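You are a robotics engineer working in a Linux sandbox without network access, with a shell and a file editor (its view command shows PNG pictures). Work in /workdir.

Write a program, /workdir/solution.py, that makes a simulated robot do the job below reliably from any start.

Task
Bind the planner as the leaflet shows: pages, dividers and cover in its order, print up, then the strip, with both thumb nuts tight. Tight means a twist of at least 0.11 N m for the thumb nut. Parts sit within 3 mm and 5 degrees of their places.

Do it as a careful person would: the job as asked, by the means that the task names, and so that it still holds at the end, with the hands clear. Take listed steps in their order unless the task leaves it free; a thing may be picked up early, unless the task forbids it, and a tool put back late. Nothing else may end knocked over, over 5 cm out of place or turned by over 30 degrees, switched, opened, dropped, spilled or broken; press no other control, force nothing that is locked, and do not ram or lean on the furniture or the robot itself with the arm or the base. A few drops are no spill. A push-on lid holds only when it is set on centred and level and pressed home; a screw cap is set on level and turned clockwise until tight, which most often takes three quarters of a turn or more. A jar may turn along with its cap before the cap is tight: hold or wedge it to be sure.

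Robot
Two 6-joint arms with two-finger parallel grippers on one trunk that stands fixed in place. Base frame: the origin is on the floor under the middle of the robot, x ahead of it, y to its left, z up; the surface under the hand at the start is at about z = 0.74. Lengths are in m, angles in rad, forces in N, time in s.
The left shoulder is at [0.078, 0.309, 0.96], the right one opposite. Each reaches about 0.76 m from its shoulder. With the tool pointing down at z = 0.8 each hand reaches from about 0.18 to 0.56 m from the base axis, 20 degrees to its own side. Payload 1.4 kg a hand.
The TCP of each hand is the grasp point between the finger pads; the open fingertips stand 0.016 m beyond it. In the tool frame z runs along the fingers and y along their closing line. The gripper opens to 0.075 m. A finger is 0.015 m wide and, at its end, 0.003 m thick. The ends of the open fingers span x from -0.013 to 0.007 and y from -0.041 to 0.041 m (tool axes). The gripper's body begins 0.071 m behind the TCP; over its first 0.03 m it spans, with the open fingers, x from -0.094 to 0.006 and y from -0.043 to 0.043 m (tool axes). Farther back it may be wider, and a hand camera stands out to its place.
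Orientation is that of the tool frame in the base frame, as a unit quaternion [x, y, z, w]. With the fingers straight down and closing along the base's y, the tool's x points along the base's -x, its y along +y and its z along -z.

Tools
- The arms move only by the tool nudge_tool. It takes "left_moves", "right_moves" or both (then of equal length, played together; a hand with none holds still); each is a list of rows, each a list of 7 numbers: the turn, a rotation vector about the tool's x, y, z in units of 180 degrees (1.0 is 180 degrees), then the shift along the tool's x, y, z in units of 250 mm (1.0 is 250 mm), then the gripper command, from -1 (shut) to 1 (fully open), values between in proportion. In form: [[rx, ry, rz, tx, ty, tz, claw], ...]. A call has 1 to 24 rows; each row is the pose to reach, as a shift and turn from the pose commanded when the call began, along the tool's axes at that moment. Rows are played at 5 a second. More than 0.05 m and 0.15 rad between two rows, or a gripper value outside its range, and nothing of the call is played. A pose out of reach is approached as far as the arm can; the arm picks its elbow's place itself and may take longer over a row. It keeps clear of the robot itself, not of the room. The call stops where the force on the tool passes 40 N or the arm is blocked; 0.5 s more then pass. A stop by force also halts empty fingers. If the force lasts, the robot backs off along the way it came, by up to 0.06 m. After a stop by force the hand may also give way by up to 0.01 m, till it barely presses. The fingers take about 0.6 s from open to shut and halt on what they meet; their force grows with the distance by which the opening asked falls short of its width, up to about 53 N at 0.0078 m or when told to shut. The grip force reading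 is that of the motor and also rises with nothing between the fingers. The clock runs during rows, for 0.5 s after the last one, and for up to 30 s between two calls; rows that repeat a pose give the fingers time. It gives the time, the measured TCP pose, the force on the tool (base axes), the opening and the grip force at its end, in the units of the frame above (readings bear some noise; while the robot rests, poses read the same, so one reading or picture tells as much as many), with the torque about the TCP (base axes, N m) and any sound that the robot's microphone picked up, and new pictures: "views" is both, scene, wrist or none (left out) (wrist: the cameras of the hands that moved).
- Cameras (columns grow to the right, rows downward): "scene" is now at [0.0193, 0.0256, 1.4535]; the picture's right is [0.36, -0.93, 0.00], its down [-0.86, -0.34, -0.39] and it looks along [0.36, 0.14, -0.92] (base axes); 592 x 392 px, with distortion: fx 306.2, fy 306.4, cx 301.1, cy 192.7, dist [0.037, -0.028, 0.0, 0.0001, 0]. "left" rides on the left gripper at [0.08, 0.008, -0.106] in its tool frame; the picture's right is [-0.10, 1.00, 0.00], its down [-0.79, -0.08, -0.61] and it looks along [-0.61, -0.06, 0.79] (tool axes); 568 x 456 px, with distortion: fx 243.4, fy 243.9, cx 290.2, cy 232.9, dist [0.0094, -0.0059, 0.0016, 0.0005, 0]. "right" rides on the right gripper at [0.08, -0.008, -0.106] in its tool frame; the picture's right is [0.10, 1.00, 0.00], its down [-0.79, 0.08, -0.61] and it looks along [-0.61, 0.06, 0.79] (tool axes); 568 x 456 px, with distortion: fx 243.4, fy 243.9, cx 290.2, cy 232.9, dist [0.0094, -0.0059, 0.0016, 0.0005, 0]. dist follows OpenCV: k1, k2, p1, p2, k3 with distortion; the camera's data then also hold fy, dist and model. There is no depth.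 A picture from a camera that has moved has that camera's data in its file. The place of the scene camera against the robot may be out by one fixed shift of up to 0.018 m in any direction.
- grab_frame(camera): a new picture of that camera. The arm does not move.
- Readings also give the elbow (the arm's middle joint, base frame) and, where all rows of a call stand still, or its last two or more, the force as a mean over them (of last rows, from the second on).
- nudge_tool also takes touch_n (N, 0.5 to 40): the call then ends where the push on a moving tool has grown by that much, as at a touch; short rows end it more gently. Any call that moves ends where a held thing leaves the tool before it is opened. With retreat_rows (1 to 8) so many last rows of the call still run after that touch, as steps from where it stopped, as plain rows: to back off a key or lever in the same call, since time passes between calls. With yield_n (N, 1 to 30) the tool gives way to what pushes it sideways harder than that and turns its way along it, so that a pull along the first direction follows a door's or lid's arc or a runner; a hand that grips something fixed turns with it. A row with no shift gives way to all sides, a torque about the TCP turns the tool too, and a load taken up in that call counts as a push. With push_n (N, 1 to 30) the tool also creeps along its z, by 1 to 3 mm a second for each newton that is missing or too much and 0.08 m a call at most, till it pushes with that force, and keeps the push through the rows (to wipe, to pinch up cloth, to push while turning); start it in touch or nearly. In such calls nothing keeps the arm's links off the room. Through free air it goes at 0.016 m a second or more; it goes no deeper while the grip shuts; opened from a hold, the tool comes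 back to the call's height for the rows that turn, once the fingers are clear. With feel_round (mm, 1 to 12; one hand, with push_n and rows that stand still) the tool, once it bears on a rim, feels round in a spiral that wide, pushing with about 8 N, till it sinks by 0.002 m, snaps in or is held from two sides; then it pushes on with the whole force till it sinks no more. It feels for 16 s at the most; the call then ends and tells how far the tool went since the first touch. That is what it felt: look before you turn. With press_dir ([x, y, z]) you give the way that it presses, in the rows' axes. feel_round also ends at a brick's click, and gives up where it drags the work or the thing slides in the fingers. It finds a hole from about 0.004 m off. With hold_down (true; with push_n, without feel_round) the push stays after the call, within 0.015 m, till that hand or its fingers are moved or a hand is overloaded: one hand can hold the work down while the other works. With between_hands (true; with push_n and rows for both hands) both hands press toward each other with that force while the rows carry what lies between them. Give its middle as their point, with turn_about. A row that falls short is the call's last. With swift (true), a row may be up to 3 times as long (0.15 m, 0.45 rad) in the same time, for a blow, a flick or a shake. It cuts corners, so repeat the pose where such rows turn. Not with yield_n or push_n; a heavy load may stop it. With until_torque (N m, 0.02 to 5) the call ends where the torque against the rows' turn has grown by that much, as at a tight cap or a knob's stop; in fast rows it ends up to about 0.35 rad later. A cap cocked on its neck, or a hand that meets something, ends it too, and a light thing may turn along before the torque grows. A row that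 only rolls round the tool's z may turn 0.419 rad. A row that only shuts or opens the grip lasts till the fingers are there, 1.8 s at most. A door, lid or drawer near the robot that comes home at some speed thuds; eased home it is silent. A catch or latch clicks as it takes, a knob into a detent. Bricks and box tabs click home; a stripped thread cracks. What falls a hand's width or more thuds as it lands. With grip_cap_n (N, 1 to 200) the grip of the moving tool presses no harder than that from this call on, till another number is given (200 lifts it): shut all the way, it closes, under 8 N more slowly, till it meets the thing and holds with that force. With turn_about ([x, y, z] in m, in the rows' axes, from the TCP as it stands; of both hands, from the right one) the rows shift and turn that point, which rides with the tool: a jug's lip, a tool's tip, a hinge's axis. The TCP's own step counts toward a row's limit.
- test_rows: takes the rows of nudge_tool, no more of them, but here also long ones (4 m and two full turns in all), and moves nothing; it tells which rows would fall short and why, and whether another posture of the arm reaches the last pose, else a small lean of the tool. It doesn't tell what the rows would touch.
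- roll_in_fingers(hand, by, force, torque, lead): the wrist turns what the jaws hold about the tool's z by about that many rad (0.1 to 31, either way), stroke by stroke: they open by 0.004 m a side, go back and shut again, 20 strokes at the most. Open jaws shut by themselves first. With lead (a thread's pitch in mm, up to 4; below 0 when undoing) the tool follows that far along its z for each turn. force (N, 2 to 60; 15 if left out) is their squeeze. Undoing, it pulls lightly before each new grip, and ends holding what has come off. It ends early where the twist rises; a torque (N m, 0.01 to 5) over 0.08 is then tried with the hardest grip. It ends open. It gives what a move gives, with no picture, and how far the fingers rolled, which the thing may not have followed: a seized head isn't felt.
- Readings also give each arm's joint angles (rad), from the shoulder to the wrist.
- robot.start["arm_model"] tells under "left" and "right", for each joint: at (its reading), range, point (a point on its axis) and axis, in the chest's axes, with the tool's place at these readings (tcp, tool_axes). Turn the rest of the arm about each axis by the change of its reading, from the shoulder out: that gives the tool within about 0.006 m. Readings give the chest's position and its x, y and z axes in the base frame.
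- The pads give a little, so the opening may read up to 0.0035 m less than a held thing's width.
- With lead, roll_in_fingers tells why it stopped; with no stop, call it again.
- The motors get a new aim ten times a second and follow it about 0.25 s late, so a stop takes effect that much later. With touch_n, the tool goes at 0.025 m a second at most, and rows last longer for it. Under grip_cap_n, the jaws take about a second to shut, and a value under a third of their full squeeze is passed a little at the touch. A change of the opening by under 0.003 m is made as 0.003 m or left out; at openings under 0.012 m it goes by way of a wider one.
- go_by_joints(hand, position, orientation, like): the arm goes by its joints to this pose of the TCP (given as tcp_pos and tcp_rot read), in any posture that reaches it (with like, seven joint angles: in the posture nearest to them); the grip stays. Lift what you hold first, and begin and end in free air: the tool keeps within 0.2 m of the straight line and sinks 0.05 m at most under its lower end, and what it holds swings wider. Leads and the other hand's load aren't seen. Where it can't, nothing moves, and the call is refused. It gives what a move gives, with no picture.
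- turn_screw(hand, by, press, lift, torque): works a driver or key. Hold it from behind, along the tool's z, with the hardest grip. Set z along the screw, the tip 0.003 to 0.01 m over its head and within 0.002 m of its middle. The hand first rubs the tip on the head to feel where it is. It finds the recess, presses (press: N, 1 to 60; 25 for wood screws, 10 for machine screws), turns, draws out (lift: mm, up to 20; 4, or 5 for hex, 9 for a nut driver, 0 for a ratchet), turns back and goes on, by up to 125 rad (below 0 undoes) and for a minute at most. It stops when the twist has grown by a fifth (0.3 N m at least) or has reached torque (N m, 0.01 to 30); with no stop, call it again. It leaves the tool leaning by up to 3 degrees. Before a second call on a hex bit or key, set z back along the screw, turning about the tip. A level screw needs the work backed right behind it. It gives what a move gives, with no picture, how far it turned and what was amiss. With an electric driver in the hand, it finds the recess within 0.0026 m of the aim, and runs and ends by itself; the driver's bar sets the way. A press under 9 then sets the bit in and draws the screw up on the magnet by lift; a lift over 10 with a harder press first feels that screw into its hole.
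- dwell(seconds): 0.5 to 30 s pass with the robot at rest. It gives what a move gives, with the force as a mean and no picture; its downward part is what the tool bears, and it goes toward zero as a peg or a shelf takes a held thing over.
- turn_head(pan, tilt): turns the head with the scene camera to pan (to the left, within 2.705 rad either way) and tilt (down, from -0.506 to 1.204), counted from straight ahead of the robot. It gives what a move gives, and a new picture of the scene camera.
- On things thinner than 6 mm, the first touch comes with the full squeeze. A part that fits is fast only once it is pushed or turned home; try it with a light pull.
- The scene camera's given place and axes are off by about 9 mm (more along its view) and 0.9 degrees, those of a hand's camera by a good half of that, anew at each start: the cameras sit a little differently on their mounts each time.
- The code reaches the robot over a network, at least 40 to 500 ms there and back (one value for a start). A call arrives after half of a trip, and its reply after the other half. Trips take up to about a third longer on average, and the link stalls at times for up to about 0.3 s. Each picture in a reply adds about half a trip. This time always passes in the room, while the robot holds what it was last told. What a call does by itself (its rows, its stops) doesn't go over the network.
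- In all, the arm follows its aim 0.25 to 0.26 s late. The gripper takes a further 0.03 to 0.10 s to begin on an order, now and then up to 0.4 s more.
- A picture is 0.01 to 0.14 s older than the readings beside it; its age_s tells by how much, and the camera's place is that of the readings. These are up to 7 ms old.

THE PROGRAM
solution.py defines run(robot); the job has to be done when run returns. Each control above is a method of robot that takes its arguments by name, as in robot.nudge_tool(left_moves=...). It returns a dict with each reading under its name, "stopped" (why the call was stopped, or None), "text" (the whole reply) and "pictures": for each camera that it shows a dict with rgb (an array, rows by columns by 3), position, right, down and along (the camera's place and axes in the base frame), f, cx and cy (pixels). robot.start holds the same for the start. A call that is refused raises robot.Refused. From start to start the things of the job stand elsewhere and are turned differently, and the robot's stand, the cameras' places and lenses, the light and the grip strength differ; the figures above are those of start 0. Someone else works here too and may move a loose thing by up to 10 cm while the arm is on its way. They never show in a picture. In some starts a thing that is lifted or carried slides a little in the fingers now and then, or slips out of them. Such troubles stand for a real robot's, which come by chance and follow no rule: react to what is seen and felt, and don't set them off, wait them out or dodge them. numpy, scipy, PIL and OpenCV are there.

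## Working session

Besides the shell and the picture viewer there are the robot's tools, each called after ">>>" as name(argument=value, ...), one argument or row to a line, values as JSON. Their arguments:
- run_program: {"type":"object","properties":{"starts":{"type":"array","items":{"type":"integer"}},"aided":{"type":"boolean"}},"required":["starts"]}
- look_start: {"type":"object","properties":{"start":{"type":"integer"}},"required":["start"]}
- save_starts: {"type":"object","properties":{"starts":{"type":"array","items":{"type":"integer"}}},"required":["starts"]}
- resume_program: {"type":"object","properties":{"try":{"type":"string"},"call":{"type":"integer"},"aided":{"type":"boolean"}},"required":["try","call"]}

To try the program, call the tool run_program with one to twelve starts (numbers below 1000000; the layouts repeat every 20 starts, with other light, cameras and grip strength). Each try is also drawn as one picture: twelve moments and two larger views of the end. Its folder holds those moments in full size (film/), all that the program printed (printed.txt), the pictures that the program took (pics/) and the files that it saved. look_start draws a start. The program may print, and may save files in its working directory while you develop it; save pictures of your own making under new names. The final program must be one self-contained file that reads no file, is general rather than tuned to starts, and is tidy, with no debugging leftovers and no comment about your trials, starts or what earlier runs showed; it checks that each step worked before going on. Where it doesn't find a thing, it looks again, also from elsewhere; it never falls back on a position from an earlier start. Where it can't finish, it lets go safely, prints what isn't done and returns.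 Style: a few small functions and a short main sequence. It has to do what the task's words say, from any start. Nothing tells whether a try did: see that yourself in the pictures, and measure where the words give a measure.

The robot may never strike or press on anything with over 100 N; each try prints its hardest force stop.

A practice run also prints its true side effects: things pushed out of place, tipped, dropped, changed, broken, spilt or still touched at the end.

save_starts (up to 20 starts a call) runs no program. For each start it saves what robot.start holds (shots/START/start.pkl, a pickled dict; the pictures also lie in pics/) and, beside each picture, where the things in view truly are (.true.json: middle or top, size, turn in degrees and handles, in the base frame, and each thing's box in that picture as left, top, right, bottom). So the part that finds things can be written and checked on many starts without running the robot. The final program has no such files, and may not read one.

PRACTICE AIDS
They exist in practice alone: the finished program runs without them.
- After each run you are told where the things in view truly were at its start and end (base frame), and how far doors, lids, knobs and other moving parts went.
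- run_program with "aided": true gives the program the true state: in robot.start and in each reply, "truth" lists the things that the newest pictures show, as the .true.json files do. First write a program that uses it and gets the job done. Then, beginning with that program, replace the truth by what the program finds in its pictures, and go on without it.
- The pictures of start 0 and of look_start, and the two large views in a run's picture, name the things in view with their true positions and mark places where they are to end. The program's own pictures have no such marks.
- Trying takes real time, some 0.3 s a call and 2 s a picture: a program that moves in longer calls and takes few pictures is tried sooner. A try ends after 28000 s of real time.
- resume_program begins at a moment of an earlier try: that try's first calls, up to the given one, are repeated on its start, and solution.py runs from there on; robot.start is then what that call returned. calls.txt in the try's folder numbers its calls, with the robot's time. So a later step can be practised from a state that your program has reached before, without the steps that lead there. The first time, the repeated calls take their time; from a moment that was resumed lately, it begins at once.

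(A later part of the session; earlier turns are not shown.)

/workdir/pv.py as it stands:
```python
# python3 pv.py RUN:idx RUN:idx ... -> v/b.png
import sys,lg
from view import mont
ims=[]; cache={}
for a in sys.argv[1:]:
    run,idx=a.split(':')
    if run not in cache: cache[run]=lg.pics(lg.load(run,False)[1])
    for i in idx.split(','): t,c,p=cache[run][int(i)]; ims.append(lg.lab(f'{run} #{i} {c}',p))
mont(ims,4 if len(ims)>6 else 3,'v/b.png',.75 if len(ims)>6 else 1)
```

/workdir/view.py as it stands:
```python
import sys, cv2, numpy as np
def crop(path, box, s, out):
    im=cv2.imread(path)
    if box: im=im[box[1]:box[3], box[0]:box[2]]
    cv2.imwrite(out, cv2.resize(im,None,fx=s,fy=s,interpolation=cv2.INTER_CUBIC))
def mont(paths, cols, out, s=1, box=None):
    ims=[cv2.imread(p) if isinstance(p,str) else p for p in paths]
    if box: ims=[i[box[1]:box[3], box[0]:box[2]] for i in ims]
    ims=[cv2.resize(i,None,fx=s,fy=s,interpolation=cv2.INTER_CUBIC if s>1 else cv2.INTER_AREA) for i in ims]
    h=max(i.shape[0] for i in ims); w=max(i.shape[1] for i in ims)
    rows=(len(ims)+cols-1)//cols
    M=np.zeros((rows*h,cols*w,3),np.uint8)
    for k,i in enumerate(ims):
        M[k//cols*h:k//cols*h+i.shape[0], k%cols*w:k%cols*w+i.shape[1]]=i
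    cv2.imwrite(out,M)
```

>>> run_program(
  starts=[21,23,24,26,34,39,20,22,25,28,30,33],
  aided=true,
)

```text
start 21: the program ran to its end; ended at 679 s after 269 calls; force stops 0; side effects: none; picture: runs/038_start21/film.png
truly, at the start (base frame, m): planner back cover middle [0.516, 0.165, 0.764], turned 130.0 degrees; green page block middle [0.419, 0.425, 0.756], turned 4.0 degrees; green divider middle [0.412, -0.222, 0.753], turned 1.0 degrees; yellow page block middle [0.425, 0.337, 0.756], turned 4.0 degrees; yellow divider middle [0.408, -0.046, 0.753], turned 1.0 degrees; pink page block middle [0.413, 0.513, 0.756], turned 4.0 degrees; pink divider middle [0.41, -0.134, 0.753], turned 1.0 degrees; planner front cover middle [0.569, 0.435, 0.753], turned -86.0 degrees; binding strip middle [0.558, -0.181, 0.754], turned -89.0 degrees; thumb nut middle [0.35, 0.032, 0.747], turned -173.0 degrees; thumb nut middle [0.522, -0.031, 0.751], turned -66.0 degrees; brown divider tray middle [0.462, -0.133, 0.746], turned -89.0 degrees; grey page tray middle [0.474, 0.429, 0.746], turned -86.0 degrees
truly, at the end (base frame, m): planner back cover middle [0.469, 0.158, 0.764], turned 76.0 degrees; green page block middle [0.469, 0.157, 0.747], turned 76.0 degrees; green divider middle [0.46, 0.136, 0.752], turned 137.0 degrees; yellow page block middle [0.425, 0.337, 0.756], turned 4.0 degrees; yellow divider middle [0.408, -0.046, 0.753], turned 1.0 degrees; pink page block middle [0.413, 0.513, 0.756], turned 4.0 degrees; pink divider middle [0.41, -0.134, 0.753], turned 1.0 degrees; planner front cover middle [0.569, 0.435, 0.753], turned -86.0 degrees; binding strip middle [0.558, -0.181, 0.754], turned -89.0 degrees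; thumb nut middle [0.35, 0.032, 0.747], turned -173.0 degrees; thumb nut middle [0.522, -0.031, 0.751], turned -66.0 degrees; grey page tray middle [0.474, 0.429, 0.746], turned -86.0 degrees
truly, parts that move: four-sticker case catch turns from 0 (shut) to 80 (open) degrees: -0 at the start, -0 to -0 on the way, -0 at the end
Trying again: lost hold of the green divider.
Trying again: lost hold of the green divider.
Trying again: lost hold of the green divider.
Trying again: lost hold of the green divider.
Trying again: lost hold of the green divider.
Trying again: lost hold of the green divider.
Giving up: a step failed again and again.
Not done: green divider, yellow pages, yellow divider, pink pages, pink divider, front cover, strip, thumb nut, thumb nut.
calls 269 cpu 152

start 23: the program ran to its end; ended at 1644 s after 605 calls; force stops 0; side effects: none; picture: runs/038_start23/film.png
truly, at the start (base frame, m): planner back cover middle [0.481, 0.076, 0.764], turned 77.0 degrees; green page block middle [0.463, 0.368, 0.756], turned 3.0 degrees; green divider middle [0.448, -0.263, 0.753], turned 0.0 degrees; yellow page block middle [0.467, 0.28, 0.756], turned 3.0 degrees; yellow divider middle [0.448, -0.087, 0.753], turned 0.0 degrees; pink page block middle [0.458, 0.456, 0.756], turned 3.0 degrees; pink divider middle [0.448, -0.175, 0.753], turned 0.0 degrees; planner front cover middle [0.612, 0.376, 0.753], turned -87.0 degrees; binding strip middle [0.595, -0.225, 0.754], turned -90.0 degrees; thumb nut middle [0.402, -0.018, 0.747], turned 18.0 degrees; thumb nut middle [0.593, -0.019, 0.747], turned -19.0 degrees; brown divider tray middle [0.5, -0.175, 0.746], turned -90.0 degrees; grey page tray middle [0.518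, 0.371, 0.746], turned -87.0 degrees
truly, at the end (base frame, m): planner back cover middle [0.413, 0.065, 0.764], turned -1.0 degrees; green page block middle [0.413, 0.065, 0.747], turned -1.0 degrees; green divider middle [0.42, 0.065, 0.752], turned -1.0 degrees; yellow page block middle [0.413, 0.065, 0.757], turned -1.0 degrees; yellow divider middle [0.419, 0.065, 0.762], turned -1.0 degrees; pink page block middle [0.413, 0.065, 0.767], turned -1.0 degrees; pink divider middle [0.419, 0.065, 0.772], turned -1.0 degrees; planner front cover middle [0.413, 0.065, 0.774], turned -1.0 degrees; binding strip middle [0.414, 0.083, 0.778], turned 179.0 degrees; thumb nut middle [0.362, 0.084, 0.791], turned 19.0 degrees; thumb nut middle [0.593, -0.019, 0.747], turned -18.0 degrees; grey page tray middle [0.521, 0.372, 0.746], turned -87.0 degrees
truly, parts that move: four-sticker case catch turns from 0 (shut) to 80 (open) degrees: -0 at the start, -0 to -0 on the way, -0 at the end; flowered notebook cover turns from 0 (shut) to 185 (open) degrees: -0 at the start, -0 to -0 on the way, -0 at the end; lilac notebook cover turns from 0 (shut) to 185 (open) degrees: -0 at the start, -0 to -0 on the way, -0 at the end
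Trying again: could not get the fingers round the thumb nut.
Trying again: could not get the fingers round the thumb nut.
Giving up: the thumb nut was not found.
Not done: thumb nut, thumb nut.
calls 605 cpu 198

start 24: the program ran to its end; ended at 743 s after 329 calls; force stops 0; side effects: none; picture: runs/038_start24/film.png
truly, at the start (base frame, m): planner back cover middle [0.454, 0.276, 0.764], turned -169.0 degrees; green page block middle [0.461, 0.568, 0.756], turned -8.0 degrees; green divider middle [0.458, -0.051, 0.753], turned 0.0 degrees; yellow page block middle [0.449, 0.481, 0.756], turned -8.0 degrees; yellow divider middle [0.458, 0.125, 0.753], turned 0.0 degrees; pink page block middle [0.474, 0.655, 0.756], turned -8.0 degrees; pink divider middle [0.458, 0.037, 0.753], turned 0.0 degrees; planner front cover middle [0.61, 0.547, 0.753], turned -98.0 degrees; binding strip middle [0.605, -0.013, 0.754], turned -90.0 degrees; thumb nut middle [0.533, -0.17, 0.747], turned 173.0 degrees; thumb nut middle [0.572, 0.162, 0.751], turned -19.0 degrees; grey page tray middle [0.516, 0.56, 0.746], turned -98.0 degrees; brown divider tray middle [0.51, 0.037, 0.746], turned -90.0 degrees
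truly, at the end (base frame, m): planner back cover middle [0.416, 0.272, 0.764], turned 3.0 degrees; green page block middle [0.416, 0.273, 0.747], turned 3.0 degrees; yellow page block middle [0.416, 0.271, 0.757], turned 3.0 degrees; pink page block middle [0.416, 0.271, 0.767], turned 3.0 degrees; pink divider middle [0.422, 0.273, 0.772], turned 3.0 degrees; planner front cover middle [0.61, 0.547, 0.753], turned -98.0 degrees; binding strip middle [0.605, -0.013, 0.754], turned -90.0 degrees; thumb nut middle [0.533, -0.17, 0.747], turned 173.0 degrees; thumb nut middle [0.572, 0.162, 0.751], turned -19.0 degrees; grey page tray middle [0.516, 0.56, 0.746], turned -98.0 degrees
Giving up: the front cover is out of reach.
Not done: front cover, strip, thumb nut, thumb nut.
calls 329 cpu 151

start 26: the program ran to its end; ended at 2373 s after 1021 calls; force stops 0; side effects: none; picture: runs/038_start26/film.png
truly, at the start (base frame, m): planner back cover middle [0.517, 0.154, 0.764], turned 145.0 degrees; green page block middle [0.404, 0.449, 0.756], turned 10.0 degrees; green divider middle [0.398, -0.163, 0.753], turned 0.0 degrees; yellow page block middle [0.418, 0.362, 0.756], turned 10.0 degrees; yellow divider middle [0.398, 0.013, 0.753], turned 0.0 degrees; pink page block middle [0.389, 0.536, 0.756], turned 10.0 degrees; pink divider middle [0.398, -0.075, 0.753], turned 0.0 degrees; planner front cover middle [0.552, 0.474, 0.753], turned -80.0 degrees; binding strip middle [0.545, -0.125, 0.754], turned -90.0 degrees; thumb nut middle [0.582, -0.001, 0.751], turned -14.0 degrees; thumb nut middle [0.511, 0.046, 0.751], turned 141.0 degrees; brown divider tray middle [0.45, -0.075, 0.746], turned -90.0 degrees; grey page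 tray middle [0.458, 0.458, 0.746], turned -80.0 degrees
truly, at the end (base frame, m): planner back cover middle [0.385, 0.146, 0.764], turned 47.0 degrees; green page block middle [0.385, 0.146, 0.747], turned 47.0 degrees; green divider middle [0.389, 0.15, 0.751], turned 47.0 degrees; yellow page block middle [0.385, 0.145, 0.756], turned 47.0 degrees; yellow divider middle [0.389, 0.149, 0.761], turned 47.0 degrees; pink page block middle [0.385, 0.145, 0.766], turned 47.0 degrees; pink divider middle [0.389, 0.149, 0.771], turned 47.0 degrees; planner front cover middle [0.385, 0.145, 0.773], turned 47.0 degrees; binding strip middle [0.372, 0.157, 0.777], turned -133.0 degrees; thumb nut middle [0.337, 0.12, 0.786], turned 129.0 degrees; thumb nut middle [0.407, 0.196, 0.786], turned 135.0 degrees; grey page tray middle [0.458, 0.458, 0.746], turned -80.0 degrees
truly, parts that move: four-sticker case catch turns from 0 (shut) to 80 (open) degrees: -0 at the start, -0 to -0 on the way, -0 at the end; pink notebook cover turns from 0 (shut) to 185 (open) degrees: -0 at the start, -0 to -0 on the way, -0 at the end; lilac notebook cover turns from 0 (shut) to 185 (open) degrees: -0 at the start, -0 to -0 on the way, -0 at the end; four-sticker case lid turns from 0 (shut) to 175 (open) degrees: -0 at the start, -0 to -0 on the way, -0 at the end
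Trying again: could not make out the thumb nut.
The planner is bound and both thumb nuts are tight.
calls 1021 cpu 289

start 34: the program ran to its end; ended at 1968 s after 899 calls; force stops 0; side effects: none; picture: runs/038_start34/film.png
truly, at the start (base frame, m): planner back cover middle [0.452, 0.223, 0.764], turned -16.0 degrees; green page block middle [0.4, 0.48, 0.756], turned 15.0 degrees; green divider middle [0.384, -0.157, 0.753], turned 1.0 degrees; yellow page block middle [0.423, 0.395, 0.756], turned 15.0 degrees; yellow divider middle [0.379, 0.019, 0.753], turned 1.0 degrees; pink page block middle [0.377, 0.565, 0.756], turned 15.0 degrees; pink divider middle [0.382, -0.069, 0.753], turned 1.0 degrees; planner front cover middle [0.545, 0.52, 0.753], turned -75.0 degrees; binding strip middle [0.53, -0.116, 0.754], turned -89.0 degrees; thumb nut middle [0.52, 0.038, 0.751], turned -151.0 degrees; thumb nut middle [0.565, 0.041, 0.751], turned 17.0 degrees; brown divider tray middle [0.434, -0.068, 0.746], turned -89.0 degrees
truly, at the end (base frame, m): planner back cover middle [0.387, 0.139, 0.764], turned 52.0 degrees; green page block middle [0.388, 0.138, 0.747], turned 52.0 degrees; green divider middle [0.391, 0.143, 0.752], turned 52.0 degrees; yellow page block middle [0.388, 0.139, 0.757], turned 52.0 degrees; yellow divider middle [0.391, 0.143, 0.762], turned 52.0 degrees; pink page block middle [0.387, 0.138, 0.767], turned 52.0 degrees; pink divider middle [0.391, 0.143, 0.772], turned 52.0 degrees; planner front cover middle [0.388, 0.138, 0.774], turned 52.0 degrees; binding strip middle [0.373, 0.149, 0.777], turned -128.0 degrees; thumb nut middle [0.341, 0.109, 0.786], turned 35.0 degrees; thumb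 nut middle [0.405, 0.191, 0.791], turned 26.0 degrees; grey page tray middle [0.451, 0.494, 0.746], turned -75.0 degrees
truly, parts that move: four-sticker case catch turns from 0 (shut) to 80 (open) degrees: -0 at the start, -0 to -0 on the way, -0 at the end; pink notebook cover turns from 0 (shut) to 185 (open) degrees: -0 at the start, -0 to -0 on the way, -0 at the end; lilac notebook cover turns from 0 (shut) to 185 (open) degrees: -0 at the start, -0 to -0 on the way, -0 at the end; four-sticker case lid turns from 0 (shut) to 175 (open) degrees: -0 at the start, -0 to -0 on the way, -0 at the end
Trying again: lost hold of the front cover.
Giving up: the thumb nut was not found.
Not done: thumb nut.
calls 899 cpu 264

start 39: the program ran to its end; ended at 2411 s after 991 calls; force stops 0; side effects: none; picture: runs/038_start39/film.png
truly, at the start (base frame, m): planner back cover middle [0.35, 0.182, 0.764], turned -162.0 degrees; green page block middle [0.33, 0.426, 0.756], turned 5.0 degrees; green divider middle [0.337, -0.223, 0.753], turned -1.0 degrees; yellow page block middle [0.338, 0.338, 0.756], turned 5.0 degrees; yellow divider middle [0.34, -0.047, 0.753], turned -1.0 degrees; pink page block middle [0.322, 0.514, 0.756], turned 5.0 degrees; pink divider middle [0.338, -0.135, 0.753], turned -1.0 degrees; planner front cover middle [0.48, 0.439, 0.753], turned -85.0 degrees; binding strip middle [0.485, -0.187, 0.754], turned -91.0 degrees; thumb nut middle [0.402, 0.031, 0.747], turned 78.0 degrees; thumb nut middle [0.506, -0.085, 0.751], turned -150.0 degrees; brown divider tray middle [0.391, -0.136, 0.746], turned -91.0 degrees; grey page tray middle [0.385, 0.431, 0.746], turned -85.0 degrees
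truly, at the end (base frame, m): planner back cover middle [0.35, 0.083, 0.764], turned 42.0 degrees; green page block middle [0.35, 0.083, 0.747], turned 42.0 degrees; green divider middle [0.354, 0.087, 0.752], turned 42.0 degrees; yellow page block middle [0.351, 0.082, 0.756], turned 42.0 degrees; yellow divider middle [0.354, 0.086, 0.761], turned 42.0 degrees; pink page block middle [0.35, 0.082, 0.766], turned 42.0 degrees; pink divider middle [0.354, 0.086, 0.771], turned 43.0 degrees; planner front cover middle [0.35, 0.082, 0.773], turned 42.0 degrees; binding strip middle [0.338, 0.095, 0.777], turned -138.0 degrees; thumb nut middle [0.376, 0.131, 0.786], turned 65.0 degrees; thumb nut middle [0.3, 0.061, 0.786], turned -104.0 degrees; grey page tray middle [0.385, 0.431, 0.746], turned -85.0 degrees; brown divider tray middle [0.391, -0.135, 0.746], turned -91.0 degrees
truly, parts that move: four-sticker case catch turns from 0 (shut) to 80 (open) degrees: -0 at the start, -0 to -0 on the way, -0 at the end; pink notebook cover turns from 0 (shut) to 185 (open) degrees: -0 at the start, -0 to -0 on the way, -0 at the end; lilac notebook cover turns from 0 (shut) to 185 (open) degrees: -0 at the start, -0 to -0 on the way, -0 at the end
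The planner is bound and both thumb nuts are tight.
calls 991 cpu 281

start 20: the program ran to its end; ended at 1412 s after 567 calls; force stops 0; side effects: none; picture: runs/038_start20/film.png
truly, at the start (base frame, m): planner back cover middle [0.412, 0.116, 0.764], turned 141.0 degrees; green page block middle [0.288, 0.427, 0.756], turned 11.0 degrees; green divider middle [0.276, -0.219, 0.753], turned -1.0 degrees; yellow page block middle [0.304, 0.341, 0.756], turned 11.0 degrees; yellow divider middle [0.279, -0.043, 0.753], turned -1.0 degrees; pink page block middle [0.272, 0.514, 0.756], turned 11.0 degrees; pink divider middle [0.277, -0.131, 0.753], turned -1.0 degrees; planner front cover middle [0.435, 0.455, 0.753], turned -79.0 degrees; binding strip middle [0.424, -0.183, 0.754], turned -91.0 degrees; thumb nut middle [0.454, -0.062, 0.751], turned 86.0 degrees; thumb nut middle [0.308, 0.03, 0.747], turned -9.0 degrees; grey page tray middle [0.342, 0.438, 0.746], turned -79.0 degrees; brown divider tray middle [0.33, -0.132, 0.746], turned -91.0 degrees
truly, at the end (base frame, m): green page block middle [0.304, 0.109, 0.747], turned -16.0 degrees; green divider middle [0.309, 0.108, 0.752], turned -16.0 degrees; yellow page block middle [0.303, 0.11, 0.757], turned -16.0 degrees; yellow divider middle [0.31, 0.108, 0.762], turned -16.0 degrees; pink page block middle [0.304, 0.11, 0.767], turned -16.0 degrees; pink divider middle [0.31, 0.108, 0.772], turned -16.0 degrees; planner front cover middle [0.303, 0.11, 0.774], turned -16.0 degrees; binding strip middle [0.308, 0.127, 0.778], turned 164.0 degrees; thumb nut middle [0.259, 0.142, 0.791], turned 29.0 degrees; thumb nut middle [0.308, 0.03, 0.747], turned -9.0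 degrees; grey page tray middle [0.342, 0.438, 0.746], turned -79.0 degrees; brown divider tray middle [0.33, -0.132, 0.746], turned -91.0 degrees
truly, parts that move: flowered notebook cover turns from 0 (shut) to 185 (open) degrees: -0 at the start, -0 to -0 on the way, -0 at the end; three-sticker case lid turns from 0 (shut) to 175 (open) degrees: -0 at the start, -0 to -0 on the way, -0 at the end; pink notebook cover turns from 0 (shut) to 185 (open) degrees: -0 at the start, -0 to -0 on the way, -0 at the end; four-sticker case lid turns from 0 (shut) to 175 (open) degrees: -0 at the start, -0 to -0 on the way, -0 at the end; four-sticker case catch turns from 0 (shut) to 80 (open) degrees: -0 at the start, -0 to -0 on the way, -0 at the end; lilac notebook cover turns from 0 (shut) to 185 (open) degrees: -0 at the start, -0 to -0 on the way, -0 at the end
Trying again: lost hold of the back cover.
Trying again: could not make out the yellow divider in the hand.
Giving up: the thumb nut was not found.
Not done: thumb nut, thumb nut.
calls 567 cpu 232

start 22: the program ran to its end; ended at 2920 s after 1268 calls; force stops 0; side effects: none; picture: runs/038_start22/film.png
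truly, at the start (base frame, m): planner back cover middle [0.441, 0.102, 0.764], turned -125.0 degrees; green page block middle [0.346, 0.365, 0.756], turned 15.0 degrees; green divider middle [0.348, -0.263, 0.753], turned 0.0 degrees; yellow page block middle [0.369, 0.28, 0.756], turned 15.0 degrees; yellow divider middle [0.348, -0.087, 0.753], turned 0.0 degrees; pink page block middle [0.324, 0.45, 0.756], turned 15.0 degrees; pink divider middle [0.348, -0.175, 0.753], turned 0.0 degrees; planner front cover middle [0.491, 0.403, 0.753], turned -75.0 degrees; binding strip middle [0.495, -0.225, 0.754], turned -90.0 degrees; thumb nut middle [0.526, -0.072, 0.751], turned -166.0 degrees; thumb nut middle [0.512, -0.022, 0.747], turned 15.0 degrees; brown divider tray middle [0.4, -0.175, 0.746], turned -90.0 degrees; grey page tray middle [0.4, 0.379, 0.746], turned -75.0 degrees
truly, at the end (base frame, m): planner back cover middle [0.318, 0.076, 0.764], turned -33.0 degrees; green page block middle [0.319, 0.076, 0.747], turned -34.0 degrees; green divider middle [0.323, 0.073, 0.752], turned -34.0 degrees; yellow page block middle [0.318, 0.076, 0.756], turned -33.0 degrees; yellow divider middle [0.323, 0.073, 0.761], turned -33.0 degrees; pink page block middle [0.318, 0.077, 0.766], turned -33.0 degrees; pink divider middle [0.323, 0.073, 0.771], turned -33.0 degrees; planner front cover middle [0.318, 0.076, 0.773], turned -33.0 degrees; binding strip middle [0.328, 0.091, 0.777], turned 147.0 degrees; thumb nut middle [0.285, 0.12, 0.786], turned 49.0 degrees; thumb nut middle [0.372, 0.063, 0.786], turned 90.0 degrees; grey page tray middle [0.4, 0.379, 0.746], turned -75.0 degrees; brown divider tray middle [0.401, -0.176, 0.746], turned -91.0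 degrees
truly, parts that move: four-sticker case catch turns from 0 (shut) to 80 (open) degrees: -0 at the start, -0 to -0 on the way, -0 at the end; lilac notebook cover turns from 0 (shut) to 185 (open) degrees: -0 at the start, -0 to -0 on the way, -0 at the end; pink notebook cover turns from 0 (shut) to 185 (open) degrees: -0 at the start, -0 to -0 on the way, -0 at the end
Trying again: could not get the fingers round the thumb nut.
The planner is bound and both thumb nuts are tight.
calls 1268 cpu 335

start 25: the program ran to its end; ended at 2497 s after 1110 calls; force stops 0; side effects: none; picture: runs/038_start25/film.png
truly, at the start (base frame, m): planner back cover middle [0.554, 0.08, 0.764], turned -15.0 degrees; green page block middle [0.414, 0.396, 0.756], turned -7.0 degrees; green divider middle [0.379, -0.216, 0.753], turned -3.0 degrees; yellow page block middle [0.403, 0.309, 0.756], turned -7.0 degrees; yellow divider middle [0.388, -0.041, 0.753], turned -3.0 degrees; pink page block middle [0.425, 0.484, 0.756], turned -7.0 degrees; pink divider middle [0.383, -0.129, 0.753], turned -3.0 degrees; planner front cover middle [0.563, 0.378, 0.753], turned -97.0 degrees; binding strip middle [0.528, -0.186, 0.754], turned -93.0 degrees; thumb nut middle [0.511, -0.014, 0.751], turned 117.0 degrees; thumb nut middle [0.551, -0.032, 0.751], turned -93.0 degrees; brown divider tray middle [0.435, -0.131, 0.746], turned -93.0 degrees; grey page tray middle [0.468, 0.39, 0.746], turned -97.0 degrees
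truly, at the end (base frame, m): planner back cover middle [0.417, 0.106, 0.764], turned -4.0 degrees; green page block middle [0.417, 0.105, 0.747], turned -5.0 degrees; green divider middle [0.422, 0.106, 0.752], turned -4.0 degrees; yellow page block middle [0.417, 0.105, 0.756], turned -4.0 degrees; yellow divider middle [0.422, 0.105, 0.761], turned -4.0 degrees; pink page block middle [0.417, 0.106, 0.766], turned -5.0 degrees; pink divider middle [0.423, 0.105, 0.771], turned -4.0 degrees; planner front cover middle [0.417, 0.106, 0.773], turned -4.0 degrees; binding strip middle [0.418, 0.124, 0.777], turned 176.0 degrees; thumb nut middle [0.47, 0.12, 0.786], turned 135.0 degrees; thumb nut middle [0.366, 0.128, 0.786], turned -88.0 degrees; grey page tray middle [0.467, 0.39, 0.746], turned -97.0 degrees; brown divider tray middle [0.435, -0.133, 0.746], turned -93.0 degrees
truly, parts that move: four-sticker case catch turns from 0 (shut) to 80 (open) degrees: -0 at the start, -0 to -0 on the way, -0 at the end; lilac notebook cover turns from 0 (shut) to 185 (open) degrees: -0 at the start, -0 to -0 on the way, -0 at the end
Trying again: could not get the front cover on the posts.
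Trying again: could not make out the thumb nut.
The planner is bound and both thumb nuts are tight.
calls 1110 cpu 315

start 28: the program ran to its end; ended at 2281 s after 955 calls; force stops 0; side effects: none; picture: runs/038_start28/film.png
truly, at the start (base frame, m): planner back cover middle [0.447, 0.192, 0.764], turned 45.0 degrees; green page block middle [0.355, 0.478, 0.756], turned 2.0 degrees; green divider middle [0.342, -0.154, 0.753], turned -3.0 degrees; yellow page block middle [0.357, 0.39, 0.756], turned 2.0 degrees; yellow divider middle [0.351, 0.022, 0.753], turned -3.0 degrees; pink page block middle [0.352, 0.566, 0.756], turned 2.0 degrees; pink divider middle [0.346, -0.066, 0.753], turned -3.0 degrees; planner front cover middle [0.505, 0.483, 0.753], turned -88.0 degrees; binding strip middle [0.491, -0.123, 0.754], turned -93.0 degrees; thumb nut middle [0.53, -0.024, 0.751], turned 24.0 degrees; thumb nut middle [0.47, -0.011, 0.751], turned 73.0 degrees; grey page tray middle [0.41, 0.48, 0.746], turned -88.0 degrees; brown divider tray middle [0.399, -0.069, 0.746], turned -93.0 degrees
truly, at the end (base frame, m): planner back cover middle [0.317, 0.212, 0.764], turned -103.0 degrees; green page block middle [0.317, 0.212, 0.747], turned -103.0 degrees; green divider middle [0.316, 0.207, 0.752], turned -103.0 degrees; yellow page block middle [0.317, 0.213, 0.757], turned -103.0 degrees; yellow divider middle [0.315, 0.207, 0.762], turned -103.0 degrees; pink page block middle [0.317, 0.212, 0.767], turned -103.0 degrees; pink divider middle [0.316, 0.207, 0.772], turned -103.0 degrees; planner front cover middle [0.317, 0.212, 0.774], turned -103.0 degrees; binding strip middle [0.335, 0.208, 0.778], turned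 77.0 degrees; thumb nut middle [0.432, 0.161, 0.75], turned -118.0 degrees; thumb nut middle [0.347, 0.258, 0.791], turned -81.0 degrees; grey page tray middle [0.41, 0.48, 0.746], turned -88.0 degrees
truly, parts that move: lilac notebook cover turns from 0 (shut) to 185 (open) degrees: -0 at the start, -0 to -0 on the way, -0 at the end; pink notebook cover turns from 0 (shut) to 185 (open) degrees: -0 at the start, -0 to -0 on the way, -0 at the end; flowered notebook cover turns from 0 (shut) to 185 (open) degrees: -0 at the start, -0 to -0 on the way, -0 at the end; three-sticker case lid turns from 0 (shut) to 175 (open) degrees: -0 at the start, -0 to -0 on the way, -0 at the end; four-sticker case catch turns from 0 (shut) to 80 (open) degrees: -0 at the start, -0 to -0 on the way, -0 at the end
Trying again: could not slide the strip down the posts.
Trying again: could not slide the strip down the posts.
Trying again: could not get the strip on the posts.
Trying again: could not slide the strip down the posts.
Trying again: could not make out the thumb nut.
Trying again: could not make out the thumb nut.
Giving up: the thumb nut was not found.
Not done: thumb nut, thumb nut.
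calls 955 cpu 304

start 30: the program ran to its end; ended at 2462 s after 1067 calls; force stops 0; side effects: none; picture: runs/038_start30/film.png
truly, at the start (base frame, m): planner back cover middle [0.392, 0.31, 0.764], turned 80.0 degrees; green page block middle [0.3, 0.602, 0.756], turned -2.0 degrees; green divider middle [0.319, -0.072, 0.753], turned 10.0 degrees; yellow page block middle [0.298, 0.514, 0.756], turned -2.0 degrees; yellow divider middle [0.288, 0.101, 0.753], turned 10.0 degrees; pink divider middle [0.303, 0.014, 0.753], turned 10.0 degrees; planner front cover middle [0.45, 0.598, 0.753], turned -92.0 degrees; binding strip middle [0.457, -0.01, 0.754], turned -80.0 degrees; thumb nut middle [0.406, 0.065, 0.751], turned -176.0 degrees; thumb nut middle [0.464, 0.132, 0.751], turned 81.0 degrees; brown divider tray middle [0.355, 0.023, 0.746], turned -80.0 degrees; planner leaflet middle [0.665, 0.372, 0.873], turned -88.0 degrees; grey page tray middle [0.355, 0.601, 0.746], turned -92.0 degrees
truly, at the end (base frame, m): planner back cover middle [0.44, 0.289, 0.764], turned 51.0 degrees; green page block middle [0.44, 0.288, 0.747], turned 51.0 degrees; green divider middle [0.443, 0.293, 0.752], turned 51.0 degrees; yellow page block middle [0.439, 0.289, 0.756], turned 51.0 degrees; yellow divider middle [0.443, 0.293, 0.761], turned 51.0 degrees; pink page block middle [0.44, 0.289, 0.766], turned 51.0 degrees; pink divider middle [0.443, 0.294, 0.771], turned 51.0 degrees; planner front cover middle [0.44, 0.289, 0.773], turned 51.0 degrees; binding strip middle [0.426, 0.3, 0.777], turned 51.0 degrees; thumb nut middle [0.393, 0.26, 0.786], turned -47.0 degrees; thumb nut middle [0.459, 0.341, 0.786], turned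 154.0 degrees; grey page tray middle [0.355, 0.601, 0.746], turned -92.0 degrees; planner leaflet middle [0.665, 0.372, 0.873], turned -88.0 degrees
truly, parts that move: three-sticker case lid turns from 0 (shut) to 175 (open) degrees: -0 at the start, -0 to -0 on the way, -0 at the end; three-sticker case catch turns from 0 (shut) to 80 (open) degrees: -0 at the start, -0 to -0 on the way, -0 at the end; four-sticker case catch turns from 0 (shut) to 80 (open) degrees: -0 at the start, -0 to -0 on the way, -0 at the end; pink notebook cover turns from 0 (shut) to 185 (open) degrees: -0 at the start, -0 to -0 on the way, -0 at the end; lilac notebook cover turns from 0 (shut) to 185 (open) degrees: -0 at the start, -0 to -0 on the way, -0 at the end
The planner is bound and both thumb nuts are tight.
calls 1067 cpu 299

start 33: the program ran to its end; ended at 2365 s after 1056 calls; force stops 0; side effects: none; picture: runs/038_start33/film.png
truly, at the start (base frame, m): planner back cover middle [0.38, 0.305, 0.764], turned -54.0 degrees; green page block middle [0.367, 0.587, 0.756], turned 0.0 degrees; green divider middle [0.348, -0.063, 0.753], turned 0.0 degrees; yellow page block middle [0.367, 0.499, 0.756], turned 0.0 degrees; yellow divider middle [0.348, 0.113, 0.753], turned 0.0 degrees; pink page block middle [0.367, 0.675, 0.756], turned 0.0 degrees; pink divider middle [0.348, 0.025, 0.753], turned 0.0 degrees; planner front cover middle [0.517, 0.587, 0.753], turned -90.0 degrees; binding strip middle [0.495, -0.025, 0.754], turned -90.0 degrees; thumb nut middle [0.521, 0.108, 0.751], turned -43.0 degrees; thumb nut middle [0.505, 0.184, 0.747], turned 64.0 degrees; brown divider tray middle [0.4, 0.025, 0.746], turned -90.0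 degrees; grey page tray middle [0.422, 0.587, 0.746], turned -90.0 degrees
truly, at the end (base frame, m): planner back cover middle [0.344, 0.253, 0.764], turned -111.0 degrees; green page block middle [0.345, 0.253, 0.747], turned -111.0 degrees; green divider middle [0.342, 0.247, 0.751], turned -111.0 degrees; yellow page block middle [0.345, 0.252, 0.756], turned -111.0 degrees; yellow divider middle [0.343, 0.247, 0.761], turned -111.0 degrees; pink page block middle [0.344, 0.253, 0.766], turned -111.0 degrees; pink divider middle [0.342, 0.247, 0.771], turned -111.0 degrees; planner front cover middle [0.344, 0.252, 0.773], turned -111.0 degrees; binding strip middle [0.361, 0.247, 0.777], turned -111.0 degrees; thumb nut middle [0.38, 0.295, 0.786], turned 125.0 degrees; thumb nut middle [0.343, 0.198, 0.786], turned 71.0 degrees; grey page tray middle [0.422, 0.587, 0.746], turned -90.0 degrees
truly, parts that move: pink notebook cover turns from 0 (shut) to 185 (open) degrees: -0 at the start, -0 to -0 on the way, -0 at the end; lilac notebook cover turns from 0 (shut) to 185 (open) degrees: -0 at the start, -0 to -0 on the way, -0 at the end; four-sticker case catch turns from 0 (shut) to 80 (open) degrees: -0 at the start, -0 to -0 on the way, -0 at the end
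The planner is bound and both thumb nuts are tight.
calls 1056 cpu 291
```

```bash
cd /workdir; python3 tr.py 038_start21 60 140 | cut -c1-190
```

```text
66#29 hints back cover found=0.86 0.61 0.48
66#29 hints green pages found=0.87 0.66 0.47 0.91
66#29 hints green divider found=0.86
66#29 hints yellow pages found=0.89 0.56 0.83
66#29 hints yellow divider found=0.36 0.89 0.64 0.92
66#29 hints pink pages found=0.65 0.69
66#29 hints pink divider found=0.90 0.80 0.83
66#29 hints front cover found=0.41 0.68 0.74
66#29 hints strip found=0.35 0.49 0.52
66#29 hints thumb nut found=0.51 0.37 0.48 0.47
69#30 inspect back cover left hint=(518 165 4.6 130d) found=(520 164 4.5 130d)
69#30 work pose=(438 148 4.5 60d) was=(520 164 4.5 130d)
71#31 sight back cover share=0.95 pose=(518 164 4.5 130d) was=(520 164 4.5 130d)
73#32 sight back cover share=0.936 pose=(517 165 4.0 130d) was=(518 164 4.5 130d)
75#33 sight back cover share=0.95 pose=(516 165 2.8 130d) was=(517 165 4.0 130d)
75#33 grasp back cover miss=0.0 -0.7 -4.2 depth=0.0055
76#33 gripped back cover opening=0.0554
83#34 inspect back cover left hint=(438 148 4.5 60d) found=(437 148 4.1 60d)
83#34 state 
85#35 inspect green pages left hint=(420 422 17.8 4d) found=(419 426 20.4 3d)
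87#36 sight back cover share=0.936 pose=(438 149 2.0 60d) was=(437 148 4.1 60d)
90#37 sight back cover share=0.957 pose=(437 150 1.8 60d) was=(438 149 2.0 60d)
92#38 sight green pages share=0.983 pose=(417 426 20.3 4d) was=(419 426 20.4 3d)
94#39 sight green pages share=0.977 pose=(417 426 20.8 3d) was=(417 426 20.3 4d)
96#40 sight green pages share=0.988 pose=(417 426 20.9 3d) was=(417 426 20.8 3d)
96#40 grasp green pages miss=-0.7 -0.1 -9.1 depth=0.009
98#40 gripped green pages opening=0.0556
101#41 load green pages share=0.953 slip=0.3 -0.2 -0.2 6.1 -1.0 1.6
101#41 planner share=0.956 moved=-0.4 -0.5 0.0 -0.0 0.0 0.3
101#41 misses misses=-0.5 2.1 14.7 -0.5 2.4 14.7
104#42 load green pages share=0.946 slip=-0.1 -0.0 0.1 0.4 0.6 -0.0
104#42 planner share=0.976 moved=-0.1 -0.3 0.0 -0.0 0.0 0.2
104#42 misses misses=-0.3 -0.1 2.5 -0.3 0.3 2.1
106#43 load green pages share=0.925 slip=-0.0 -0.0 0.0 0.5 -0.4 -0.2
106#43 planner share=0.974 moved=-0.0 -0.2 0.1 -0.0 0.0 0.1
106#43 misses misses=-0.3 0.0 -6.2 -0.3 0.2 -6.6
108#44 load green pages share=0.919 slip=0.4 -0.0 -0.6 0.0 -0.8 -1.2
108#44 planner share=0.846 moved=-0.4 -0.0 -0.0 -0.0 -0.0 0.1
108#44 misses misses=1.3 0.3 -43.1 1.3 0.3 -43.3
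111#45 seat green pages share=0.924 miss=0.1 3.0 1.5 -4.6 3.0 -33.2
111#45 state 
114#46 inspect green divider right hint=(406 -217 13.7 1d) found=(407 -216 14.0 0d)
116#47 sight green pages share=0.964 pose=(436 161 15.3 58d) was=(434 151 11.2 58d)
119#48 sight green pages share=0.943 pose=(435 161 14.7 58d) was=(436 161 15.3 58d)
122#49 sight green divider share=0.942 pose=(406 -217 14.1 0d) was=(407 -216 14.0 0d)
124#50 sight green divider share=0.913 pose=(405 -217 14.4 1d) was=(406 -217 14.1 0d)
126#51 sight green divider share=0.913 pose=(404 -217 14.5 1d) was=(405 -217 14.4 1d)
126#51 grasp green divider miss=0.4 -0.4 -5.8 depth=0.006
128#51 gripped green divider opening=0.0553
131#52 load green divider share=0.874 slip=0.8 0.2 -0.5 0.5 -4.4 1.9
131#52 planner share=0.942 moved=0.1 -0.2 -0.1 -0.0 -0.0 0.2
131#52 misses misses=0.5 0.9 17.5 0.5 0.9 17.9
134#53 load green divider share=0.894 slip=0.1 0.0 0.1 -3.2 0.2 0.3
134#53 planner share=0.857 moved=-0.9 -0.0 -0.2 0.0 -0.1 -0.1
134#53 misses misses=-0.7 0.9 -2.0 -0.7 0.9 -2.3
137#54 load green divider share=0.847 slip=-0.0 -0.1 0.1 8.8 -2.4 0.4
137#54 planner share=0.304 moved=-0.2 0.0 -0.1 0.0 -0.1 -0.0
137#54 misses misses=-1.1 -0.7 2.9 -1.1 -0.4 3.2
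140#55 load green divider share=0.853 slip=0.0 0.0 -0.1 -1.5 1.4 -0.2
140#55 planner share=0.295 moved=0.1 -0.4 0.0 -0.0 0.0 0.2
140#55 misses misses=0.1 1.7 1.4 0.1 1.4 1.7
```

```bash
cd /workdir; python3 tr.py 038_start21 141 200 | cut -c1-170 | head -50; rm -f v/b.png; python3 pv.py 038_start21:52,53,54,55,56,58,60,62; cat t39.py
```

```text
143#56 load green divider share=0.862 slip=0.0 -0.0 0.5 1.1 -19.3 -0.6
143#56 planner share=0.31 moved=-0.3 -0.1 -0.1 -0.0 -0.1 0.1
143#56 misses misses=-1.4 -0.8 -1.0 -1.4 -0.7 0.5
146#57 load green divider share=0.868 slip=-0.0 0.0 0.0 -3.6 -1.6 -0.1
146#57 planner share=0.75 moved=-0.6 0.1 -0.1 -0.0 -0.1 0.0
146#57 misses misses=1.2 0.0 1.6 1.2 0.2 1.8
148#58 load green divider share=0.888 slip=0.0 0.0 0.5 7.2 -13.8 0.5
148#58 planner share=0.286 moved=-0.3 0.5 -0.1 0.0 -0.0 -0.2
148#58 misses misses=1.0 -0.1 -3.5 1.0 0.2 -1.5
151#59 load green divider share=0.895 slip=-0.1 -0.0 -0.1 -2.4 3.8 -1.1
151#59 planner share=0.979 moved=0.3 0.3 -0.0 -0.0 -0.0 0.0
151#59 misses misses=-2.9 -0.6 17.6 -2.9 -0.7 16.7
154#60 load green divider share=0.862 slip=0.1 -0.0 0.1 2.1 -1.6 0.2
154#60 planner share=0.929 moved=-0.4 -0.0 -0.1 -0.0 -0.1 0.2
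154#60 misses misses=-2.6 0.4 -0.9 -2.6 0.5 -1.7
157#61 load green divider share=0.862 slip=-0.0 0.0 -0.0 1.5 0.3 0.3
157#61 planner share=0.848 moved=0.2 0.5 -0.0 -0.0 -0.0 -0.0
157#61 misses misses=1.6 -0.5 5.7 1.6 -0.5 6.0
160#62 load green divider share=0.895 slip=0.0 -0.0 0.0 -0.7 -0.4 -0.2
160#62 planner share=0.795 moved=-0.0 0.3 -0.1 -0.0 -0.1 0.0
160#62 misses misses=0.0 -0.0 1.8 0.0 -0.4 2.1
162#63 load green divider share=0.848 slip=-0.1 -0.0 1.4 36.7 -14.7 -0.9
162#63 planner share=0.381 moved=-0.6 0.1 -0.1 -0.0 -0.1 -0.1
162#63 misses misses=0.3 0.3 -3.0 0.3 -0.1 -1.1
165#64 load green divider share=0.841 slip=-0.1 -0.0 -0.1 1.1 3.4 -0.4
165#64 planner share=0.792 moved=0.7 0.2 0.0 -0.0 0.0 0.1
165#64 misses misses=0.4 0.0 17.6 0.4 0.2 16.9
168#65 load green divider share=0.868 slip=0.1 0.0 0.1 3.9 -2.1 0.7
168#65 planner share=0.81 moved=0.2 0.0 -0.1 -0.0 -0.0 0.1
168#65 misses misses=-0.0 0.1 2.3 -0.0 0.2 2.2
170#66 load green divider share=0.833 slip=-0.2 0.0 1.5 -4.1 -58.1 -0.3
170#66 planner share=0.211 moved=-0.1 0.4 -0.0 0.0 -0.0 -0.2
170#66 misses misses=0.9 -0.0 -7.6 0.7 0.0 -0.9
173#67 load green divider share=0.848 slip=-0.4 -0.0 1.6 0.6 -70.1 -1.3
173#67 planner share=0.548 moved=0.4 -0.4 0.0 0.0 0.0 0.1
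173#67 misses misses=-3.8 0.2 13.3 -4.0 0.0 20.1
176#68 load green divider share=0.893 slip=-0.1 -0.0 0.1 19.4 8.6 1.7
176#68 planner share=0.429 moved=0.0 -0.1 -0.0 -0.0 -0.0 0.1
176#68 misses misses=-6.6 0.8 -0.7 -6.6 1.1 1.2
179#69 load green divider share=0.847 slip=0.1 0.2 0.1 -16.7 13.5 0.5
179#69 planner share=0.316 moved=-0.3 -0.1 -0.0 -0.0 -0.0 0.1
179#69 misses misses=-3.1 1.6 -1.5 -3.1 1.6 0.3
182#70 load green divider share=0.891 slip=0.2 -0.2 3.1 65.3 -52.1 -7.1
182#70 planner share=0.286 moved=0.1 -0.0 0.0 -0.0 0.0 0.0
182#70 misses misses=-5.5 0.0 1.2 -5.7 -1.2 7.4
185#71 load green divider share=0.885 slip=0.0 0.0 1.0 20.6 -30.8 1.1
185#71 planner share=0 moved=0.0 0.0 0.0 0.0 0.0 0.0
185#71 misses misses=-16.2 0.2 -14.4 -16.3 0.5 -11.1
187 nudge_tool !! stopped in row 10 (right hand): the held thing left the tool; the commanded pose is now the measured one  t: 491.7 left_tcp_pos: [0.2757, 0.4862, 0.9754
189#72 trouble lost hold of the green divider
from rp import *
import sys
run=sys.argv[1]; a,b_=int(sys.argv[2]),int(sys.argv[3]); name=sys.argv[4]
b,P,log=load(run); n=0
for e in log:
    if e['call']=='note': continue
    n+=1
    if a<=n<=b_:
        r=e['r']; side=[k[:-6] for k in e['kw'] if k.endswith('_moves')]
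        if side: s=side[0]; print(n,s,len(e['kw'][s+'_moves']),r[s+'_tcp_pos'],r[s+'_wrist_force'],r[s+'_opening'],r['stopped'],[l for l in r['text'].split('\n') if not l.startswith(('left_','right_','chest','head','t:'))][:2])
        else: print(n,e['call'],[(t['name'][:14],t['centre'],t['foot_top_z'],t['yaw'],t['tilt']) for t in r.get('truth') or [] if any(w in t['name'] for w in name.split(','))])
```

View /workdir/v/b.png

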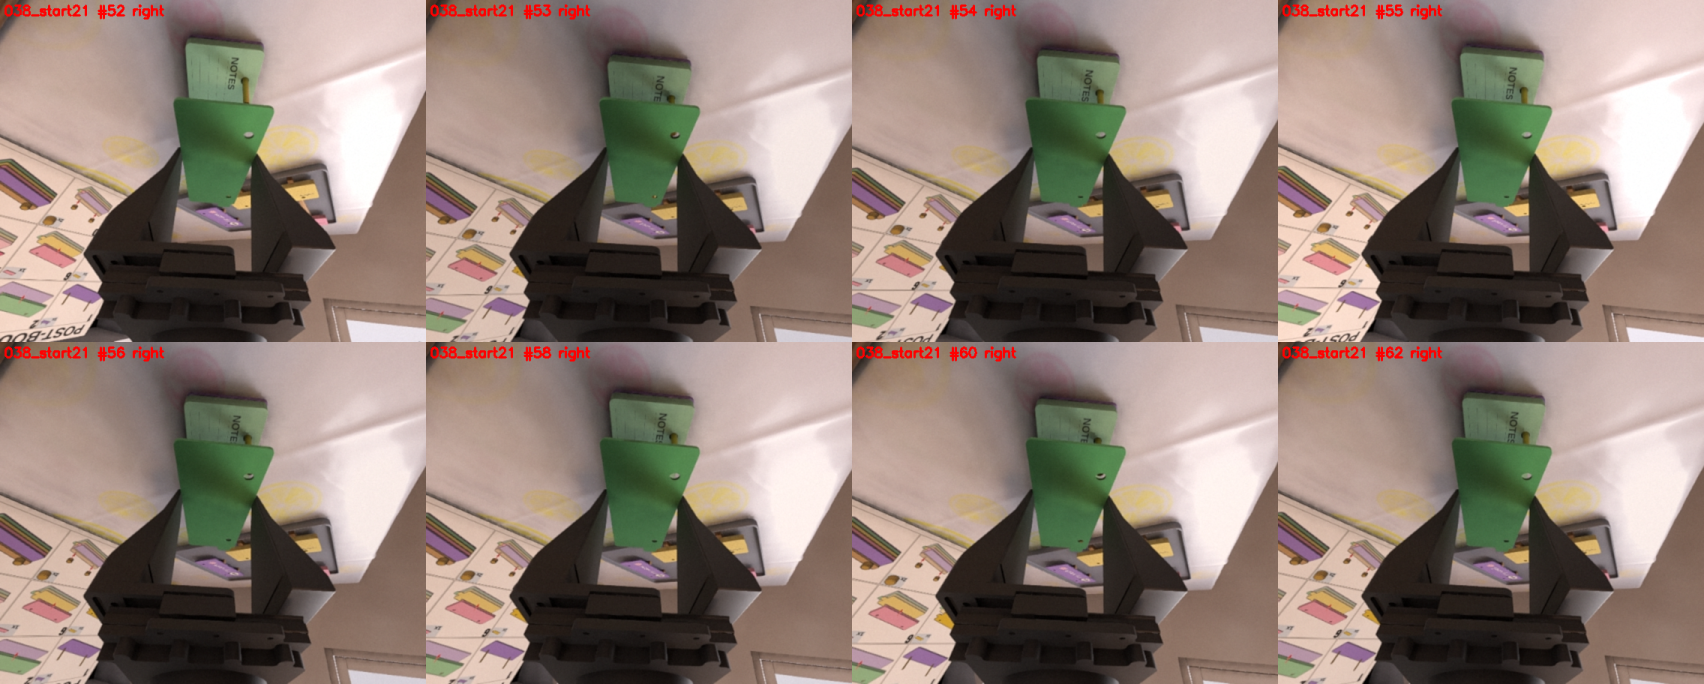

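```bash
cd /workdir; for s in 23 20; do echo == $s; python3 tr.py 038_start$s | tail -32 | cut -c1-170; done
```

```text
== 23
496#184 sight thumb nut share=0.987 pose=(590 -17 14.0 -0d) was=(591 -17 14.2 0d)
496#184 grasp thumb nut miss=5.5 3.0 -3.6 depth=0.0175
499#185 sight thumb nut share=1 pose=(591 -18 14.6 -0d) was=(590 -17 14.0 0d)
499#185 grasp thumb nut miss=2.1 1.5 -3.8 depth=0.0175
501#186 sight thumb nut share=0.95 pose=(591 -18 14.4 0d) was=(591 -18 14.6 0d)
501#186 grasp thumb nut miss=7.3 3.9 -3.5 depth=0.0175
502#186 trouble could not get the fingers round the thumb nut
506#187 inspect thumb nut right hint=(591 -18 14.4 0d) found=(594 -16 16.8 -0d)
508#188 sight thumb nut share=1 pose=(593 -17 17.0 0d) was=(594 -16 16.8 -0d)
510#189 sight thumb nut share=1 pose=(591 -19 16.1 -0d) was=(593 -17 17.0 -0d)
512#190 sight thumb nut share=0.891 pose=(591 -17 14.7 -0d) was=(591 -19 16.1 -0d)
512#190 grasp thumb nut miss=4.8 -1.7 -6.4 depth=0.0175
515#191 sight thumb nut share=0.87 pose=(591 -16 14.2 -0d) was=(591 -17 14.7 -0d)
515#191 grasp thumb nut miss=4.2 -2.3 -6.3 depth=0.0175
518#192 sight thumb nut share=0.975 pose=(590 -18 14.6 -0d) was=(591 -16 14.2 -0d)
518#192 grasp thumb nut miss=4.5 3.6 -4.0 depth=0.0175
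521#193 sight thumb nut share=0.86 pose=(590 -17 14.3 -0d) was=(590 -18 14.6 -0d)
521#193 grasp thumb nut miss=4.2 -1.1 -6.4 depth=0.0175
524#194 sight thumb nut share=0.975 pose=(591 -17 13.8 -0d) was=(590 -17 14.3 -0d)
524#194 grasp thumb nut miss=6.5 4.7 -3.4 depth=0.0175
525#194 trouble could not get the fingers round the thumb nut
529#195 inspect thumb nut right hint=(591 -17 13.8 -0d) found=
547#203 hints thumb nut found=0.33 0.33 0.37 0.32
550#204 inspect thumb nut left hint=(386 116 16.3 0d) found=
553#205 inspect thumb nut right hint=(595 -18 14.9 -0d) found=
556#206 inspect thumb nut left hint=(370 55 16.7 -0d) found=
574#214 hints thumb nut found=0.39 0.40
577#215 inspect thumb nut left hint=(371 111 16.9 -0d) found=
581#216 inspect thumb nut right hint=(595 -13 15.6 -0d) found=
600#224 hints thumb nut found=0.31 0.43
604#225 inspect thumb nut left hint=(399 118 16.1 -0d) found=
604#225 state 
== 20
470#169 sight strip share=0.773 pose=(309 122 39.9 -14d) was=(311 122 38.7 -14d)
470#169 post strength=0.327 off=0.4 0.2
472#170 sight thumb nut share=0.854 pose=(429 49 13.2 0d) was=(423 66 14.8 -0d)
474#171 sight thumb nut share=0.919 pose=(430 50 12.6 -0d) was=(429 49 13.2 -0d)
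476#172 sight thumb nut share=0.865 pose=(430 50 10.3 -0d) was=(430 50 12.6 -0d)
476#172 grasp thumb nut miss=-4.3 0.9 -11.3 depth=0.0175
479#173 sight thumb nut share=0.865 pose=(430 51 9.9 -0d) was=(430 50 10.3 -0d)
479#173 grasp thumb nut miss=-0.8 0.5 -11.5 depth=0.0175
481#174 sight thumb nut share=0.886 pose=(430 51 9.2 -0d) was=(430 51 9.9 -0d)
481#174 grasp thumb nut miss=-1.2 0.3 -10.9 depth=0.0175
482#174 gripped thumb nut opening=0.0186
485#175 load thumb nut share=0.744 slip=-3.5 0.9 -0.0 0.0 0.0 0.0
485#175 planner share=0.854 moved=-0.1 0.2 -0.0 -0.0 -0.0 -0.3
485#175 misses misses=-2.5 1.0 17.9
488#176 load thumb nut share=0.876 slip=0.1 -0.8 -0.0 -0.0 0.0 0.0
488#176 planner share=0.939 moved=-0.3 0.0 -0.0 -0.0 -0.0 0.5
488#176 misses misses=0.7 -0.8 2.1
491#177 load thumb nut share=0.929 slip=0.2 0.1 -0.0 -0.0 0.0 -0.0
491#177 planner share=0.82 moved=-0.1 0.2 -0.0 0.0 -0.0 0.0
491#177 misses misses=-0.4 -0.4 2.1
494#177 twisted torque=0.01 force=52.8
495#177 twist angle=1 turned=0.997 sunk=0.938 stopped= || [0.261, 0.14] z785 rel 223 strip 166
498#179 pull share=0.727 stayed=16.2 hung=0.871
501#179 state 
503#180 inspect thumb nut left hint=(303 39 14.9 0d) found=
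520#188 hints thumb nut found=0.38 0.42
523#189 inspect thumb nut left hint=(303 39 15.3 0d) found=
541#197 hints thumb nut found=0.40
544#198 inspect thumb nut left hint=(304 40 16.2 0d) found=
561#206 hints thumb nut found=0.36 0.33
565#207 inspect thumb nut left hint=(303 38 15.0 0d) found=
565#207 state 
```

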